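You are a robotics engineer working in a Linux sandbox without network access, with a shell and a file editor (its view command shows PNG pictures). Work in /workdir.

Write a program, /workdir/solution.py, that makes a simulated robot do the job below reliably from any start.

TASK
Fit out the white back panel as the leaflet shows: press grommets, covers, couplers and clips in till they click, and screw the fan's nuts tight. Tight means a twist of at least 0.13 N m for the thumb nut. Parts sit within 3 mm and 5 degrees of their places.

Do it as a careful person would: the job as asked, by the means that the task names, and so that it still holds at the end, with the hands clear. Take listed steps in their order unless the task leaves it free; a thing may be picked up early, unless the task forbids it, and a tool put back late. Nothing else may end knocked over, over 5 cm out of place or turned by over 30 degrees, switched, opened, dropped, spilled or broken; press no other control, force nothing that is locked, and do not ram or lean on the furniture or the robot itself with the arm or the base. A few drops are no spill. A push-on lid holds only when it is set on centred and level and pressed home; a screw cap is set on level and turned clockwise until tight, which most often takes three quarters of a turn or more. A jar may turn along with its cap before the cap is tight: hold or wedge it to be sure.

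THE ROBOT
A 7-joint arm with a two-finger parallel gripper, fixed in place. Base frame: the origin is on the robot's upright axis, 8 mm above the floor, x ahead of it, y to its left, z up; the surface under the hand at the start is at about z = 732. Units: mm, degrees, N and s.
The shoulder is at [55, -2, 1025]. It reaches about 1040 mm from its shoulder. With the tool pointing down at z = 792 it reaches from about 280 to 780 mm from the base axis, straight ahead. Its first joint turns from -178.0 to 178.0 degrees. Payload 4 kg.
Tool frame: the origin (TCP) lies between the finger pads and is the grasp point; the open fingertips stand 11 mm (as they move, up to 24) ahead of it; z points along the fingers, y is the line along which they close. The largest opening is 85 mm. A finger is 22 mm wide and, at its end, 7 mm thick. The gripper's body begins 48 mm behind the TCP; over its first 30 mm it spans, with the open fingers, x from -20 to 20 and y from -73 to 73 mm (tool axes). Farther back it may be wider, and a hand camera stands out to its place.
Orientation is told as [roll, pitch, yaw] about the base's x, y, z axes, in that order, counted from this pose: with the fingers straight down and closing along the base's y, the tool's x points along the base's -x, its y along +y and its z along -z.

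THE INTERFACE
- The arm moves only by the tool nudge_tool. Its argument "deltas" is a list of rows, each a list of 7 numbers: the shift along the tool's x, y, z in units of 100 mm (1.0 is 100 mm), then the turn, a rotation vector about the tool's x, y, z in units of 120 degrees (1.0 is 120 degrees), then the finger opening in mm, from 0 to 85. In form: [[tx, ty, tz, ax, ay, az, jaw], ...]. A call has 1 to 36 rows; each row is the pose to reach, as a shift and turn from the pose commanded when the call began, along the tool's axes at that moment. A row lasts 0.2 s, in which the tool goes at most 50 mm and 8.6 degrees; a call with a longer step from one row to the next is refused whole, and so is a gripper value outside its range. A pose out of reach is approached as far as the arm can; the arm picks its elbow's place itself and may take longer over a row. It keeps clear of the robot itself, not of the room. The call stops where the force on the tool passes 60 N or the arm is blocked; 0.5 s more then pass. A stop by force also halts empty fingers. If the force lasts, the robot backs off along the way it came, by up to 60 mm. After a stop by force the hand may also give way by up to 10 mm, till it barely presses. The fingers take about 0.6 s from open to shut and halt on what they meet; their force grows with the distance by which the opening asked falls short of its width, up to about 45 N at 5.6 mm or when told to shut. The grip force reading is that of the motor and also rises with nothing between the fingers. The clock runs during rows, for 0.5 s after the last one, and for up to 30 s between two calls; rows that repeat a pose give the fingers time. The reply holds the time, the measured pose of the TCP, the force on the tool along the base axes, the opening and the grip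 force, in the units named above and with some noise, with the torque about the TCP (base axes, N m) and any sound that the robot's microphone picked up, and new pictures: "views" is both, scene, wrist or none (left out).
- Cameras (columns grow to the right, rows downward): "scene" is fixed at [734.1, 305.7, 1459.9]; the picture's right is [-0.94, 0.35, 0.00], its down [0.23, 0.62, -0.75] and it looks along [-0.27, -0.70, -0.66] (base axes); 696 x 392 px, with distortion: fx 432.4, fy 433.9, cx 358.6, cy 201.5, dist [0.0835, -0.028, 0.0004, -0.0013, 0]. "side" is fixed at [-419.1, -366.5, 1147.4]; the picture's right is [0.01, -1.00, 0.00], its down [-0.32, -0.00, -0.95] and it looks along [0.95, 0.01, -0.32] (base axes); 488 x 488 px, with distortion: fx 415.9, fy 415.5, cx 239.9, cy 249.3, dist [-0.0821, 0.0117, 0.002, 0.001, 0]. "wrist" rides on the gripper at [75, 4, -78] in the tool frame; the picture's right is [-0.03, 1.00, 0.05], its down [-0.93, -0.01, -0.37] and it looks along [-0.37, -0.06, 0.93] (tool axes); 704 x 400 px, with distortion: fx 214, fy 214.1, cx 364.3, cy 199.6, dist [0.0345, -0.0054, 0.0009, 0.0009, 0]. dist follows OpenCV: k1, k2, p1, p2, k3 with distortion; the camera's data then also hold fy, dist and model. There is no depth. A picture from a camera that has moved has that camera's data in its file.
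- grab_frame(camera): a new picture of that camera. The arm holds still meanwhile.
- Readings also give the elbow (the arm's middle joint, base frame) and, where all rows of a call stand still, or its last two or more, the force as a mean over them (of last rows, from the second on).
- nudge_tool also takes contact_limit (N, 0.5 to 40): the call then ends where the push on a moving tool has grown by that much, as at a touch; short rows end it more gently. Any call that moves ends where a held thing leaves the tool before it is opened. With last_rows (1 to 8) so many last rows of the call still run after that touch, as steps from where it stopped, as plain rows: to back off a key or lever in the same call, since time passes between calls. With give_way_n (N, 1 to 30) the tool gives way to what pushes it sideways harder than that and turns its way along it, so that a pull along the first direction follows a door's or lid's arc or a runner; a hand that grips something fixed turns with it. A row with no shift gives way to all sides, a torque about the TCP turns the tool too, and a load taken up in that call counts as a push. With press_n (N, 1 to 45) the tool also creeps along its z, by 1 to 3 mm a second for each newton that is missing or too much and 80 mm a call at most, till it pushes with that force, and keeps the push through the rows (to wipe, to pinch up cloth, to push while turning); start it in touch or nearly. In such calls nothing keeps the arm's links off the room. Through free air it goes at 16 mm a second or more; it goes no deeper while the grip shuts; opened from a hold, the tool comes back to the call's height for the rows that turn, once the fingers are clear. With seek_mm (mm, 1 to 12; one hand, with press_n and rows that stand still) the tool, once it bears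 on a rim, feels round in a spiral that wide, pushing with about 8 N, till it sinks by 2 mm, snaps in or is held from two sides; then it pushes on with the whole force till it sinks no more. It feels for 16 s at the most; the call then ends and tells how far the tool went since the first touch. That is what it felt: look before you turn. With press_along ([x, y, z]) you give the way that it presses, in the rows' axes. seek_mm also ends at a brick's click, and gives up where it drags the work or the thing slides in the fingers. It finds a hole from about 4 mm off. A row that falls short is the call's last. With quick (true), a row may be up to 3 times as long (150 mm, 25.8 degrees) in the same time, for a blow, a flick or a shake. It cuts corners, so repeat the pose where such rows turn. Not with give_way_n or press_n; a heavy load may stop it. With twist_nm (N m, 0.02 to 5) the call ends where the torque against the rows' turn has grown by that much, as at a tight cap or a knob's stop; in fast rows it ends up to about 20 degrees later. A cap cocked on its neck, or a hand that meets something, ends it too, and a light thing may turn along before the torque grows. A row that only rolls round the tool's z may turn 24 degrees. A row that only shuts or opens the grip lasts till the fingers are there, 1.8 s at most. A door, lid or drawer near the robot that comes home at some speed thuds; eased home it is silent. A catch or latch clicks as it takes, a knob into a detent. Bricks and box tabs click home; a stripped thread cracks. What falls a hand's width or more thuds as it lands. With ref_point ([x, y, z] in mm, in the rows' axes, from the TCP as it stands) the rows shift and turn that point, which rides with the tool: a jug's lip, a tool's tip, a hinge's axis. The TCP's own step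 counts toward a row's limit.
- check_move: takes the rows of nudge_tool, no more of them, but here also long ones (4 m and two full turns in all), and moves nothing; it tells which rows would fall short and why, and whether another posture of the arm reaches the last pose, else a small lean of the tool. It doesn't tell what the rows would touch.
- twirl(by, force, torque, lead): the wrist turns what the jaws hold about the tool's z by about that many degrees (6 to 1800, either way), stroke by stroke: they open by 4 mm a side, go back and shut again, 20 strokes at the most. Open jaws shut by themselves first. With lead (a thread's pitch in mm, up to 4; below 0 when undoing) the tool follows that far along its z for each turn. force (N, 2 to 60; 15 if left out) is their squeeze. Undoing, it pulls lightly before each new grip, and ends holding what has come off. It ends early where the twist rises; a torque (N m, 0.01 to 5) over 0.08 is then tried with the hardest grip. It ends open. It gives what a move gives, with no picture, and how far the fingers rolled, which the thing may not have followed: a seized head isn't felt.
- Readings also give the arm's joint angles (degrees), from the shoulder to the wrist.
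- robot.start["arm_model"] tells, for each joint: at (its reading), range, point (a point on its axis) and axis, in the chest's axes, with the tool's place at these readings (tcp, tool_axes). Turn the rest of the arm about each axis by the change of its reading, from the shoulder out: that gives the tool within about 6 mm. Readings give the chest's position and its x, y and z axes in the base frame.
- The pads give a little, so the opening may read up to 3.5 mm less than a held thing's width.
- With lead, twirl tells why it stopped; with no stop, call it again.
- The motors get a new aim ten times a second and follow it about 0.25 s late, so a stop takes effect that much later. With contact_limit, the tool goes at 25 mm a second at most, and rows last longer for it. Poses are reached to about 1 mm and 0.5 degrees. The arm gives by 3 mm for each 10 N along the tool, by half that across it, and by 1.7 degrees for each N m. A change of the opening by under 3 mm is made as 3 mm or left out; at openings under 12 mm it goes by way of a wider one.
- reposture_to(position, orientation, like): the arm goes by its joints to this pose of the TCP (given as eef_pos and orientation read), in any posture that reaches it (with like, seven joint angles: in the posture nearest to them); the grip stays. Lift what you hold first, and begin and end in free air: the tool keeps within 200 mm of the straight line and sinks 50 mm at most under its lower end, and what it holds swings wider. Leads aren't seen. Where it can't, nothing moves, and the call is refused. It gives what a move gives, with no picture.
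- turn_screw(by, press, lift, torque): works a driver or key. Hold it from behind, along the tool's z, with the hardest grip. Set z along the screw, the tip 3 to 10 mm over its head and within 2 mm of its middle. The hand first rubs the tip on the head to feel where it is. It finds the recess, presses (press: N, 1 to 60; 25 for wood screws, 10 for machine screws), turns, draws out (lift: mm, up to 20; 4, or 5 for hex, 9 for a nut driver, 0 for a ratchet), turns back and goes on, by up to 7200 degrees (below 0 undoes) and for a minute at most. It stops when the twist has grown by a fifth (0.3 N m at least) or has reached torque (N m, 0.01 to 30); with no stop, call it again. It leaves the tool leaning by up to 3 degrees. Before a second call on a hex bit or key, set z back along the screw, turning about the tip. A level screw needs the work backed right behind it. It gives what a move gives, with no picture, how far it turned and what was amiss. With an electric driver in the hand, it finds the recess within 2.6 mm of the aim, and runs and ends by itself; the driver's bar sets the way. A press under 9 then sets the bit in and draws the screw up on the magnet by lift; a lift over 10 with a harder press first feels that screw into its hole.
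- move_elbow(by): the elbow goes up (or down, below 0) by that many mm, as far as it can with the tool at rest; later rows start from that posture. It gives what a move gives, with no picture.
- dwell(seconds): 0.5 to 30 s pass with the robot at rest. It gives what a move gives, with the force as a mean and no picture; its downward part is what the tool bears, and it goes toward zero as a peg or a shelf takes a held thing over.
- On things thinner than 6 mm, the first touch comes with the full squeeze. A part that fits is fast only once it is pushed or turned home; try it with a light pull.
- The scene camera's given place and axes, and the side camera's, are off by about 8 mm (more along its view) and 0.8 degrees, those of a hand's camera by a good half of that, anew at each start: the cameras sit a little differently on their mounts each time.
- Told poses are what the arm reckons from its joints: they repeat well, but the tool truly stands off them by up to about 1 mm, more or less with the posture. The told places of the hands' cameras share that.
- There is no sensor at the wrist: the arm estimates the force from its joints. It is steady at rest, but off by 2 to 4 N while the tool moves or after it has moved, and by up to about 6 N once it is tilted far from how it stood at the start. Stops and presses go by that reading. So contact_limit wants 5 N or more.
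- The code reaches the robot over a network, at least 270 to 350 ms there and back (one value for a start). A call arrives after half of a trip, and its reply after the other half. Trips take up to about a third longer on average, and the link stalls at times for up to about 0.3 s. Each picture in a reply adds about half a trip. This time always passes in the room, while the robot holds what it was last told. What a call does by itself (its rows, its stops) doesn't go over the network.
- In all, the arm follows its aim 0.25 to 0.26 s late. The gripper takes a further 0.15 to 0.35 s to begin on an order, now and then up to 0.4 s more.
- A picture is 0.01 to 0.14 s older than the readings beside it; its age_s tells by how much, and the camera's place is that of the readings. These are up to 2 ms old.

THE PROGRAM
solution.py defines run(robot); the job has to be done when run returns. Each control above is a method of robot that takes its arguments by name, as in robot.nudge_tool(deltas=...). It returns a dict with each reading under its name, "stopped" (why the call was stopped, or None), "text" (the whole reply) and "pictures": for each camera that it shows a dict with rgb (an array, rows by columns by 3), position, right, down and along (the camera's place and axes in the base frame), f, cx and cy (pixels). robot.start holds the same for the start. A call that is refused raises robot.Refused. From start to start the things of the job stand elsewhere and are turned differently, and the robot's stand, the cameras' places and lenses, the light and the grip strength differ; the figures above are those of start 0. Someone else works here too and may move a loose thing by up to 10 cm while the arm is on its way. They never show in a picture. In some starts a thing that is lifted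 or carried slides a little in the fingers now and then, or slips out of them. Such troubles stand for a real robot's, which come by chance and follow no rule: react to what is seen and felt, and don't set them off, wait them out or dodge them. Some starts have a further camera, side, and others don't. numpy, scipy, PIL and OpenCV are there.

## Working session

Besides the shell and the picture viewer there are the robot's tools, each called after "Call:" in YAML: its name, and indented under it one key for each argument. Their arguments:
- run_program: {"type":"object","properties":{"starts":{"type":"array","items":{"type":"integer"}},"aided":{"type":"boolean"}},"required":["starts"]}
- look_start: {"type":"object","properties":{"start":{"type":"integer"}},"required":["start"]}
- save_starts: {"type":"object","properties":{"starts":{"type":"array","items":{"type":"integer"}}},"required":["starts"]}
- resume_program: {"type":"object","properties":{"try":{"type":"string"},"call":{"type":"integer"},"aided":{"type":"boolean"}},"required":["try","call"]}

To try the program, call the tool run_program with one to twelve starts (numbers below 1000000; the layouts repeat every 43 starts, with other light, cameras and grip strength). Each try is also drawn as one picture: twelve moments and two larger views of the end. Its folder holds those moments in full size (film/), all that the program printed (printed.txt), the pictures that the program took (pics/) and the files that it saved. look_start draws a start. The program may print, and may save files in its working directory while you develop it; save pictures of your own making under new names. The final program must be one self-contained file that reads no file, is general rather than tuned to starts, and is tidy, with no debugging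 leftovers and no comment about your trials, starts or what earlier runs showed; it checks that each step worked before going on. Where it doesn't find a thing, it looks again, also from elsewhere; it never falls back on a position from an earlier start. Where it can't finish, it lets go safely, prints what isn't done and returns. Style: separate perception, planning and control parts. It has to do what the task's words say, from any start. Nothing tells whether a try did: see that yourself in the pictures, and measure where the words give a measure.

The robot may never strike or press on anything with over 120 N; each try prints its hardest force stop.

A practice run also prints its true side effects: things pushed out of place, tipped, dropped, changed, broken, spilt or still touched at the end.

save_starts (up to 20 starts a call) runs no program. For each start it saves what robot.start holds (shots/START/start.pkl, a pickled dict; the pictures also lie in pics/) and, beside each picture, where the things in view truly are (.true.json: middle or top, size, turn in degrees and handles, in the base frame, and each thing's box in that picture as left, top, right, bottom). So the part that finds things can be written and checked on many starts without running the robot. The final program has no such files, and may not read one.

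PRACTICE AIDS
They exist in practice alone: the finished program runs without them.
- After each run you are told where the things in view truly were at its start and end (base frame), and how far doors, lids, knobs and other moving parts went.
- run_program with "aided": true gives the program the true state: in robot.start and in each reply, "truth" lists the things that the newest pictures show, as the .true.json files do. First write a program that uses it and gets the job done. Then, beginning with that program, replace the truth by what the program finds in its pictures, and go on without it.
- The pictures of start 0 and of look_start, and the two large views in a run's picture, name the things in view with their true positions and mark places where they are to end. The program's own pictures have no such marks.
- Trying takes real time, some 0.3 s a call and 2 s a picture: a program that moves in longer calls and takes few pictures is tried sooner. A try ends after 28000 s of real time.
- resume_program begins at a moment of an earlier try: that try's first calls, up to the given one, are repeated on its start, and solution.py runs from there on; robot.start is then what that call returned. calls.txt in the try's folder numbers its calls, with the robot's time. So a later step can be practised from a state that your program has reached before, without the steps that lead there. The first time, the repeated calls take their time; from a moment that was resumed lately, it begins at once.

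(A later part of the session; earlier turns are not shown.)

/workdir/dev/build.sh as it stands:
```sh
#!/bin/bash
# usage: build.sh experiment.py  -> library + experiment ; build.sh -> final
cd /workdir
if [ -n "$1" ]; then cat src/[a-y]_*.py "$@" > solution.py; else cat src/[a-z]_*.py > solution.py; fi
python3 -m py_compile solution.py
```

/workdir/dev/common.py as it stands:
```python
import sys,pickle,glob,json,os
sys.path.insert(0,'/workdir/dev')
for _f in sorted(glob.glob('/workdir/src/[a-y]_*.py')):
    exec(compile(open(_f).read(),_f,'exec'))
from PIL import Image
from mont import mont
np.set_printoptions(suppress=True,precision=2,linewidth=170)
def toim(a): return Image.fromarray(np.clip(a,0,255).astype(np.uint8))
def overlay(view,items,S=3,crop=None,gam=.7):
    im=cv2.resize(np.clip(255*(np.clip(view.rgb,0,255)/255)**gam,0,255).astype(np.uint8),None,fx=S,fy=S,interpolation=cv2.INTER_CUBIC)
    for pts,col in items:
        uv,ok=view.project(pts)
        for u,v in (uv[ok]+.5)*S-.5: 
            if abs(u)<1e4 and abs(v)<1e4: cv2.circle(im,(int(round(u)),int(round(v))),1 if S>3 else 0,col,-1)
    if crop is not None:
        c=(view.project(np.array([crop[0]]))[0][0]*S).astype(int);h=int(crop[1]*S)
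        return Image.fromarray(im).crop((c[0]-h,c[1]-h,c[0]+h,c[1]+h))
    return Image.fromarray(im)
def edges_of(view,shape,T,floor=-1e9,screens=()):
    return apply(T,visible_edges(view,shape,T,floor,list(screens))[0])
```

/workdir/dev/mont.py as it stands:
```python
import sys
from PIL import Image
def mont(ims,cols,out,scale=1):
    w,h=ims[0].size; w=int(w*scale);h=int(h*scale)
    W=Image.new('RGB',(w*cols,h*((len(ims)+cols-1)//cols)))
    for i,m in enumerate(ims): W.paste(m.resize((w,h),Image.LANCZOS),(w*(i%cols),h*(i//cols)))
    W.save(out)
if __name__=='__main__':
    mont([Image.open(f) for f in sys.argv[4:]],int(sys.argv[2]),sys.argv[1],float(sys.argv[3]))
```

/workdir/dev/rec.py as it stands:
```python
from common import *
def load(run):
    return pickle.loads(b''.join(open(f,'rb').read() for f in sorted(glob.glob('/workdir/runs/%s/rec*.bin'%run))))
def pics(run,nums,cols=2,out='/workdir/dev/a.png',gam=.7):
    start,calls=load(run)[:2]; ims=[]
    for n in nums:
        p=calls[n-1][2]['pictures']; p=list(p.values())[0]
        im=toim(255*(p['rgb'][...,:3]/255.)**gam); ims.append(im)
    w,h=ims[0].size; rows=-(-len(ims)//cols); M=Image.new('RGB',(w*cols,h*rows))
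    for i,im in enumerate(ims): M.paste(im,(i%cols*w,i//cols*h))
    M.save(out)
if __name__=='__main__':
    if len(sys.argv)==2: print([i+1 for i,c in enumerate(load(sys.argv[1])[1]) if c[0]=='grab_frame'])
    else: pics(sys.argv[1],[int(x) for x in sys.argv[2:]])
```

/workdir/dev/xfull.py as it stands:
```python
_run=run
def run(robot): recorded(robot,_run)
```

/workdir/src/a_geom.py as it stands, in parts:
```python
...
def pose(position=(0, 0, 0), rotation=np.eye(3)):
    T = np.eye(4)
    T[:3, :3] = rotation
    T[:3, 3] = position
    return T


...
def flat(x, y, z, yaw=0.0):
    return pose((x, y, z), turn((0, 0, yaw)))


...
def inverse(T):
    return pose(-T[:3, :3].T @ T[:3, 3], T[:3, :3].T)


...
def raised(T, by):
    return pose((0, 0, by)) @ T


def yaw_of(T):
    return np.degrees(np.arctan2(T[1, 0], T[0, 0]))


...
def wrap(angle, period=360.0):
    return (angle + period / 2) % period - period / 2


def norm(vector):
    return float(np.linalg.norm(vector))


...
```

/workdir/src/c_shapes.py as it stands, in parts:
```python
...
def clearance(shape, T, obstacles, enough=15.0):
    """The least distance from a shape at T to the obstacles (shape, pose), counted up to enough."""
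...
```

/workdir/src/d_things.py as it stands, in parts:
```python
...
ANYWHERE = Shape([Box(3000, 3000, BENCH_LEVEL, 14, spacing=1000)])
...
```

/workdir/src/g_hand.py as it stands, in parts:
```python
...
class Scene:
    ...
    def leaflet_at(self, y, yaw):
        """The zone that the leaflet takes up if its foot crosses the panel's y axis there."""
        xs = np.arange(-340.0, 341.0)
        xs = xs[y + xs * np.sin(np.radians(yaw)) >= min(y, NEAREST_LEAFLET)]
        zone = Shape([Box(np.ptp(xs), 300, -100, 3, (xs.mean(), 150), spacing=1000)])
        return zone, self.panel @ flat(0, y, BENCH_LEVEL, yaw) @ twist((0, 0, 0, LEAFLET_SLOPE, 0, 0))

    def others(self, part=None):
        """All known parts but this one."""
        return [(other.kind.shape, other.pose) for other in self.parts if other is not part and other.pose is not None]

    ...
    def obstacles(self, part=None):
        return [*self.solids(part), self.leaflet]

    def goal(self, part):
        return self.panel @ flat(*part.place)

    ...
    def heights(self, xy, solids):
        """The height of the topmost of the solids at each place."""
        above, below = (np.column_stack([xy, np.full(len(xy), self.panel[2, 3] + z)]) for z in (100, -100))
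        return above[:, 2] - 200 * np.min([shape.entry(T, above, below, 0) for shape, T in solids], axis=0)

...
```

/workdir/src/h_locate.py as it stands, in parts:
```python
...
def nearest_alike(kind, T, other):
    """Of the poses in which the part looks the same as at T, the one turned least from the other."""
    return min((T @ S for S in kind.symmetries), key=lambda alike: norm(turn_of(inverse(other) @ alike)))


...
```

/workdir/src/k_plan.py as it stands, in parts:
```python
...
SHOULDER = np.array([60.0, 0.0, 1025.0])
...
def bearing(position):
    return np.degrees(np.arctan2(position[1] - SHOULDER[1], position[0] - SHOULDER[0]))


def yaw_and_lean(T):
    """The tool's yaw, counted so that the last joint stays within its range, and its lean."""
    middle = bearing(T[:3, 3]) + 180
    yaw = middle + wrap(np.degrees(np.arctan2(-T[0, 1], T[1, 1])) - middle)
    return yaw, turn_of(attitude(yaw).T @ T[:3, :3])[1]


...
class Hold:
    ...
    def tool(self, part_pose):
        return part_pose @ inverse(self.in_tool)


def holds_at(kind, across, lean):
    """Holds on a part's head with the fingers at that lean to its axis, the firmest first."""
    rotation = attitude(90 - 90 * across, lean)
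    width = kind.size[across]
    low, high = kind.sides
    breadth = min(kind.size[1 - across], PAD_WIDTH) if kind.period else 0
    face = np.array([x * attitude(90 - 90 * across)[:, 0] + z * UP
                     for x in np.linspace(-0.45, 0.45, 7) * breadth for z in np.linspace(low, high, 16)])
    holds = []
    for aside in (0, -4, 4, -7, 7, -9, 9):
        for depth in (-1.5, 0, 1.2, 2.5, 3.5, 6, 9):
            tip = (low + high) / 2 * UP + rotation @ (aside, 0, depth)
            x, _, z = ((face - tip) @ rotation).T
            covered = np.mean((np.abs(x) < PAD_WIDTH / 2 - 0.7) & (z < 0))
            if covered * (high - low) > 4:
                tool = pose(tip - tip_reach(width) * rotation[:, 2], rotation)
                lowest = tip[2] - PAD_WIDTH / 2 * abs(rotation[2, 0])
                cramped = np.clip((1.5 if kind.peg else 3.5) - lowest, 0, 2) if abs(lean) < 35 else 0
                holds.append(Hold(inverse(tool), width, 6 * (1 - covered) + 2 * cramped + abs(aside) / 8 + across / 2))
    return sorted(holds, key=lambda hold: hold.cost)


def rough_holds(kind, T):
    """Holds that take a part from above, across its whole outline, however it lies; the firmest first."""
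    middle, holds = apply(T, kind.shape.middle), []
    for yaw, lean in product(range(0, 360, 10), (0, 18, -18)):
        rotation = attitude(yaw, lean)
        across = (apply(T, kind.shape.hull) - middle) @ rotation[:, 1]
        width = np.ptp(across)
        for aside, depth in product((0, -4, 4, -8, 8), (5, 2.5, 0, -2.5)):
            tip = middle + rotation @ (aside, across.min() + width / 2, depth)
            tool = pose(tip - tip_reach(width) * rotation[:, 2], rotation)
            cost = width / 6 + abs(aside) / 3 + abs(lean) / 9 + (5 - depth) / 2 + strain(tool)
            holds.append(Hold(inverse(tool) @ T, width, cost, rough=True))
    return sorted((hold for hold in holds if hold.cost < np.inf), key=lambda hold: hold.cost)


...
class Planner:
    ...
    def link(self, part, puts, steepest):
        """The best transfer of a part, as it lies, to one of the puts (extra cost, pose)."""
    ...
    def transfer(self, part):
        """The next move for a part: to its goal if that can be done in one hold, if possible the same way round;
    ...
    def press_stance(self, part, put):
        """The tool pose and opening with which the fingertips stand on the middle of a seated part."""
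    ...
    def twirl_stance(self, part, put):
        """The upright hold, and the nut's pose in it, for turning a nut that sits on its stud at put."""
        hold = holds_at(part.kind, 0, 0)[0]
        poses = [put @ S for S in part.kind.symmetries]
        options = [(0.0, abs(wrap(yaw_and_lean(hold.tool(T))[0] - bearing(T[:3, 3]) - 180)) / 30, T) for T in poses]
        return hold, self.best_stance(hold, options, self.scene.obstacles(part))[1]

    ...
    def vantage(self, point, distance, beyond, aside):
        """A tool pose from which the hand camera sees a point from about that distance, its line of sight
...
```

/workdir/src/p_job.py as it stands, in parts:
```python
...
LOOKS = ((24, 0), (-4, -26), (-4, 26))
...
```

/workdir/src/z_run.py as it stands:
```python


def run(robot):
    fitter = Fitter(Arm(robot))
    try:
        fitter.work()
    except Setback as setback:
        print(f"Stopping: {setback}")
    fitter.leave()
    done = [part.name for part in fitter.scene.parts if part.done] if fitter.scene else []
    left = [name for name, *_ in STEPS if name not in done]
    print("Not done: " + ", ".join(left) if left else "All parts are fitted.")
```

```bash
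cd /workdir && cat > dev/t25.py <<'EOF'
from common import *
import time
NAMES={'large grommet cover':'large cover','small grommet cover':'small cover','cable clip':'clip','cooling fan':'fan','fan guard':'guard','thumb nut':'nut'}
def truth(s):
    th={}
    for k in range(s,200,43):
        if k!=s and len(th)>=15: break
        cur={}
        for f in glob.glob(f'/workdir/shots/{k}/pics/*.true.json'):
            for t in json.load(open(f))['things']: cur[(t['name'],tuple(t['centre']))]=t
        if len(cur)>len(th): th=cur
    return list(th.values())
def scene_of(s):
    th=truth(s); P=[t for t in th if t['name']=='back panel']
    if P: P=P[0]; panel=flat(*P['centre'][:2],P['foot_top_z'][0]+12,P['yaw'])
    else:
        n=[t for t in th if t['name']=='network coupler'][0]; panel=flat(*n['centre'],n['yaw'])@flat(285,95,12)
    S=Scene(panel)
    for t in th:
        k=NAMES.get(t['name'],t['name'])
        for p in S.parts:
            if p.kind.name==k and p.pose is None:
                z=round((t['foot_top_z'][0]+p.kind.peg-panel[2,3]+12)/3)*3-12+panel[2,3]
                p.pose=p.slot=nearest_alike(p.kind,flat(*t['centre'][:2],z,t['yaw']),S.goal(p)); break
    cam=pose((78,2,-78),Rotation.from_matrix(np.column_stack([[-0.03,1,.05],[-.93,-.01,-.37],[-.37,-.06,.93]])).as_matrix())
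    return S,Planner(S,cam)
if __name__=='__main__':
  for s in [int(a) for a in sys.argv[1:]]:
    S,P=scene_of(s); out=[]; t=time.time()
    for p in S.parts:
        if p.pose is None: out.append('?'); continue
        v=[P.vantage(p.pose[:3,3],145,*l) is not None for l in LOOKS[1:]]
        m=P.transfer(p)
        if m is None: out.append('NONE'); continue
        out.append('%.0f%s%s%s'%(m.cost,'' if m.final else 'S','R'*m.hold.rough,'v'*(2-sum(v))))
        if m.final and p.kind.period and abs(wrap(yaw_of(m.put)-yaw_of(S.panel)))>1: out[-1]+='T'
        if not m.final:
            p.pose=m.put; m=P.transfer(p); out[-1]+='>%.0f'%m.cost+('' if m.final else 'S')
        p.pose=S.goal(p)
        if P.press_stance(p,p.pose)[0] is None: out[-1]+='!press'
        if p.kind.name=='nut' and P.twirl_stance(p,raised(p.pose,4))[1] is None: out[-1]+='!twirl'
    print(s,' '.join(out),'%.0fs'%(time.time()-t),flush=True)
EOF
(python3 dev/t25.py $(seq 0 21) > /tmp/a.txt 2>&1 &) ; python3 dev/t25.py $(seq 22 42) > /tmp/b.txt 2>&1; sleep 20; cat /tmp/a.txt /tmp/b.txt
```

```text
0 3 2 1 1 1 1 1 1 1 1 2 4 1 1 4s
1 1 1 1 1 1 1 1 1 1 1 2 3 1 1 4s
2 1 1 1 1 1 1 1 1 1 1 2 3 1 1 4s
3 2 1 1 1 1 1 1 1 1 1 2 4 1 1 4s
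4 1 1 1 1 1 1 1 1 1 1 2 4 1 1 4s
5 1 1 1 1 1 1 1 1 1 1 2 3 1 1 4s
6 1 1 1 NONE 1 1 1 1 1 1 2 7 1 1 30s
7 2 1 1 1 1 1 1 1 1 1 2 3 1 1 4s
8 1 1 1 1 1 1 1 1 1 1 3 7 1 1 4s
9 2 1 1 1 1 1 1 1 1 1 3 16SR>3 1 1 11s
10 1 1 1 1 1 1 1 1 1 1 2 3 1 1 4s
11 2 1 1 1 1 1 1 1 1 1 2 3 1 1 4s
12 1 1 1 1 1 1 1 1 1 1 2 3 1 1 4s
13 1 1 1 1 1 1 1 1 1 1 2 7 1 1 4s
14 2 1 1 1 1 1 1 1 1 1 2 4 1 1 4s
15 3 2 1 1 1 1 1 1 1 1 2 4 1 1 4s
16 2 2 1 1 1 1 1 1 1 1 2 7 1 1 4s
22 1 1 1 1 1 1 1 1 1 1 2 3 1 1 4s
23 1 1 1 1 1 1 1 1 1 1 2 7 1 1 4s
24 1 1 1 1 1 1 1 1 1 1 2 7 1 1 4s
25 3 2 1 1 1 1 1 1 1 1 2 4 1 1 4s
26 1 1 1 1 1 1 1 1 1 1 2 3 1 1 4s
27 4 2 1 1 1 1 1 1 1 1 2 3 1 1 4s
28 1 1 1 1 1 1 1 1 1 1 2 3 1 1 4s
29 1 1 1 1 1 1 1 1 1 1 2 3 1 1 4s
30 2 1 1 1 1 1 1 1 1 1 2 7 1 1 4s
31 1 1 1 1 1 1 1 1 1 1 3 4 1 1 4s
32 1 1 1 1 1 1 1 1 1 1 2 3 1 1 4s
33 1 1 1 1 1 1 1 1 1 1 2 3 1 1 4s
34 1 1 1 1 1 1 1 1 1 1 2 3 1 1 4s
35 1 1 1 1 1 1 1 1 1 1 2 4 1 1 4s
36 1 1 1 1 1 1 1 1 1 1 2 3 1 1 4s
37 3 2 1 1 1 1 1 1 1 1 2 6 1 1 4s
38 2 1 1 1 1 1 1 1 1 1 2 7 1 1 4s
39 1 1 1 1 1 1 1 1 1 1 2 5 1 1 4s
40 1 1 1 1 1 1 1 1 1 1 2 7 1 1 4s
41 1 1 1 1 1 1 1 1 1 1 2 3 1 1 4s
42 2 2 1 1 1 1 1 1 1 1 2 3 1 1 4s
```

```bash
cd /workdir && tail -5 /tmp/a.txt; cat > dev/t26.py <<'EOF'
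from t25 import *
rng=np.random.default_rng(int(sys.argv[1])); n=0; bad=0
t0=time.time()
while time.time()-t0<400:
    s=int(rng.integers(43)); S,P=scene_of(s)
    if s==6: continue
    S.leaflet=S.leaflet_at(rng.uniform(105,195),0)
    p=S.parts[rng.integers(14)]
    for q in S.parts[:rng.integers(S.parts.index(p)+1)]: q.pose=S.goal(q); q.done=True
    a=rng.uniform(0,6.283); r=rng.uniform(40,100)
    xy=p.pose[:2,3]+r*np.array([np.cos(a),np.sin(a)])
    hs=S.heights(xy+np.array([(0,0),(6,0),(-6,0),(0,6),(0,-6)]),S.boards)
    if np.ptp(hs)>.5: continue
    p.pose=nearest_alike(p.kind,flat(*xy,hs[0]+p.kind.peg,rng.uniform(0,360)),S.goal(p))
    if clearance(p.kind.shape,raised(p.pose,.5),S.obstacles(p))<0.3: continue
    n+=1; t=time.time()
    v=[P.vantage(p.pose[:3,3],165,*l) is not None for l in LOOKS]
    m=P.transfer(p)
    if m is None or sum(v)<3 or not m.final or m.cost>9:
        D=inverse(S.panel)@p.pose
        print(s,p.name,D[:3,3].round(),round(yaw_of(D)),'r=%.0f'%norm(p.pose[:2,3]-SHOULDER[:2]),'leaf %.0f'%(inverse(S.panel)@S.leaflet[1])[1,3],'near %.0f'%clearance(p.kind.shape,p.pose,S.others(p)),'views',sum(v),
              'NONE' if m is None else '%.0f%s%s yaw/lean %.0f %.0f'%(m.cost,'S'*(not m.final),'R'*m.hold.rough,wrap(yaw_and_lean(m.hold.tool(p.pose))[0]-bearing(p.pose[:3,3])-180),yaw_and_lean(m.hold.tool(p.pose))[1]),flush=True)
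print('n',n)
EOF
(python3 dev/t26.py 1 > /tmp/a.txt 2>&1 &) ; python3 dev/t26.py 2 > /tmp/b.txt 2>&1; sleep 30; cat /tmp/a.txt /tmp/b.txt
```

```text
15 3 2 1 1 1 1 1 1 1 1 2 4 1 1 4s
16 2 2 1 1 1 1 1 1 1 1 2 7 1 1 4s
17 2 1 1 1 1 1 1 1 1 1 2 3 1 1 4s
18 2 1 1 1 1 1 1 1 1 1 3 9 1 1 4s
19 1 1 1 1 1 1 1 1 1 1 2 3 1 1 4s
32 guard [385. 127. -28.] -36 r=789 leaf 114 near 15 views 3 NONE
7 guard [410. 105. -28.] 28 r=782 leaf 135 near 15 views 3 9 yaw/lean -32 19
9 fan [287.  44. -12.] 7 r=759 leaf 155 near 3 views 3 12 yaw/lean -53 19
20 guard [398. 103. -28.] -1 r=852 leaf 119 near 15 views 3 NONE
8 fan [290.  89. -12.] 35 r=788 leaf 124 near 1 views 3 15SR yaw/lean 28 18
24 guard [382. 149. -28.] 28 r=840 leaf 185 near 15 views 3 NONE
8 guard [365.  80. -12.] 29 r=820 leaf 109 near 15 views 3 13 yaw/lean -26 33
4 guard [361. 150. -28.] -2 r=779 leaf 191 near 15 views 3 14 yaw/lean 24 19
13 guard [368. 136. -28.] -19 r=825 leaf 147 near 15 views 3 NONE
n 1606
20 1 1 1 1 1 1 1 1 1 1 2 7 1 1 5s
21 2 1 1 1 1 1 1 1 1 1 3 3 1 1 7s
15 guard [412.  30. -28.] 9 r=777 leaf 147 near 15 views 3 14SR yaw/lean -40 18
20 guard [406.  55. -28.] -13 r=819 leaf 161 near 15 views 3 NONE
23 guard [412.  63. -28.] -42 r=789 leaf 135 near 15 views 3 12 yaw/lean -6 19
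0 guard [417.  79. -28.] -22 r=782 leaf 195 near 15 views 3 9 yaw/lean 7 13
9 guard [422.  98. -28.] -34 r=878 leaf 149 near 15 views 3 NONE
3 guard [351.  92. -12.] 19 r=790 leaf 186 near 15 views 3 15SR yaw/lean -31 18
8 guard [411.  76. -28.] 38 r=844 leaf 186 near 15 views 3 NONE
27 guard [355.  45. -12.] -21 r=719 leaf 177 near 14 views 3 15SR yaw/lean -74 18
35 guard [327. 137. -28.] 44 r=729 leaf 192 near 15 views 3 9 yaw/lean -19 7
37 guard [407.  71. -28.] -37 r=780 leaf 136 near 15 views 3 16SR yaw/lean -19 18
9 guard [392. 122. -28.] -8 r=881 leaf 192 near 15 views 3 NONE
35 large grommet [-367.  134.  -17.] 0 r=742 leaf 126 near 15 views 3 6S yaw/lean 121 -13
9 guard [364. 137. -28.] -15 r=878 leaf 174 near 15 views 3 NONE
41 video coupler [-182.  -47.  -17.] -47 r=462 leaf 123 near 15 views 3 6SR yaw/lean 66 0
33 large grommet [-374.  127.  -17.] 4 r=735 leaf 109 near 15 views 3 14S yaw/lean -75 47
40 video coupler [-181.  -87.  -17.] 57 r=450 leaf 107 near 15 views 3 10 yaw/lean -42 -13
n 1146
```

```bash
cd /workdir && sed -i 's/if covered \* (high - low) > 4:/if covered * (high - low) > 2.6:/; s/for depth in (-1.5, 0, 1.2, 2.5, 3.5, 6, 9):/for depth in (-4.5, -3, -1.5, 0, 1.2, 2.5, 3.5, 6, 9):/; s/product(range(0, 360, 10), (0, 18, -18))/product(range(0, 360, 10), (0, 18, -18, 36))/' src/k_plan.py && sed -i 's/p=S.parts\[rng.integers(14)\]/p=S.parts[rng.integers(14) if len(sys.argv)<3 else int(sys.argv[2])]/; s/<400/<150/; s/or not m.final or m.cost>9/or m.cost>14/' dev/t26.py && (python3 dev/t26.py 1 11 > /tmp/a.txt 2>&1 &) ; python3 dev/t25.py 0 8 9 15 18 27 37 > /tmp/b.txt 2>&1; sleep 130; cat /tmp/a.txt /tmp/b.txt
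```

```text
18 guard [401.  34. -28.] -10 r=820 leaf 115 near 15 views 3 19SR yaw/lean -44 36
20 guard [353. 134. -28.] 20 r=852 leaf 182 near 15 views 3 19SR yaw/lean 33 36
4 guard [374. 150. -28.] 19 r=785 leaf 160 near 15 views 3 15 yaw/lean 46 26
13 guard [390. 145. -28.] 0 r=845 leaf 124 near 15 views 3 16 yaw/lean 35 33
9 guard [405. 126. -28.] 34 r=890 leaf 151 near 15 views 3 18S yaw/lean -22 47
9 guard [415. 122. -28.] 14 r=893 leaf 138 near 15 views 3 20SR yaw/lean -5 36
16 guard [403.  27. -28.] -14 r=771 leaf 179 near 15 views 3 16SR yaw/lean -44 18
38 guard [373. 134. -28.] -30 r=850 leaf 143 near 15 views 3 21SR yaw/lean 33 36
24 guard [381. 130. -28.] 8 r=823 leaf 152 near 15 views 3 17 yaw/lean 40 33
37 guard [406. 109. -28.] 20 r=813 leaf 119 near 15 views 3 19SR yaw/lean 9 18
9 guard [398. 139. -28.] -11 r=898 leaf 187 near 15 views 3 15S yaw/lean 22 47
9 guard [426.  92. -28.] 7 r=875 leaf 163 near 15 views 3 19SR yaw/lean -24 36
23 guard [378. 139. -28.] -21 r=834 leaf 132 near 15 views 3 NONE
38 guard [420.  69. -28.] -21 r=820 leaf 182 near 15 views 3 15 yaw/lean 14 26
25 guard [327. 137. -28.] -13 r=819 leaf 187 near 15 views 3 15 yaw/lean 10 26
8 guard [303. 126. -28.] 2 r=827 leaf 161 near 15 views 3 15 yaw/lean 31 26
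25 guard [355. 136. -28.] -32 r=829 leaf 190 near 15 views 3 15 yaw/lean -8 26
13 guard [389. 144. -28.] 32 r=843 leaf 111 near 15 views 3 NONE
38 guard [334. 141. -28.] 19 r=837 leaf 195 near 15 views 3 15S yaw/lean 47 47
9 guard [440.  60. -28.] 15 r=859 leaf 157 near 15 views 3 14S yaw/lean -37 47
n 200
0 3 2 1 1 1 1 1 1 1 1 2 4 1 1 4s
8 1 1 1 1 1 1 1 1 1 1 3 5 1 1 4s
9 2 1 1 1 1 1 1 1 1 1 3 15 1 1 5s
15 3 2 1 1 1 1 1 1 1 1 2 4 1 1 4s
18 2 1 1 1 1 1 1 1 1 1 3 8 1 1 4s
27 3 2 1 1 1 1 1 1 1 1 2 3 1 1 4s
37 3 2 1 1 1 1 1 1 1 1 2 4 1 1 4s
```

```bash
cd /workdir && dev/build.sh src/z_run.py dev/xdev.py dev/xfull.py
```

```text
(no output)
```

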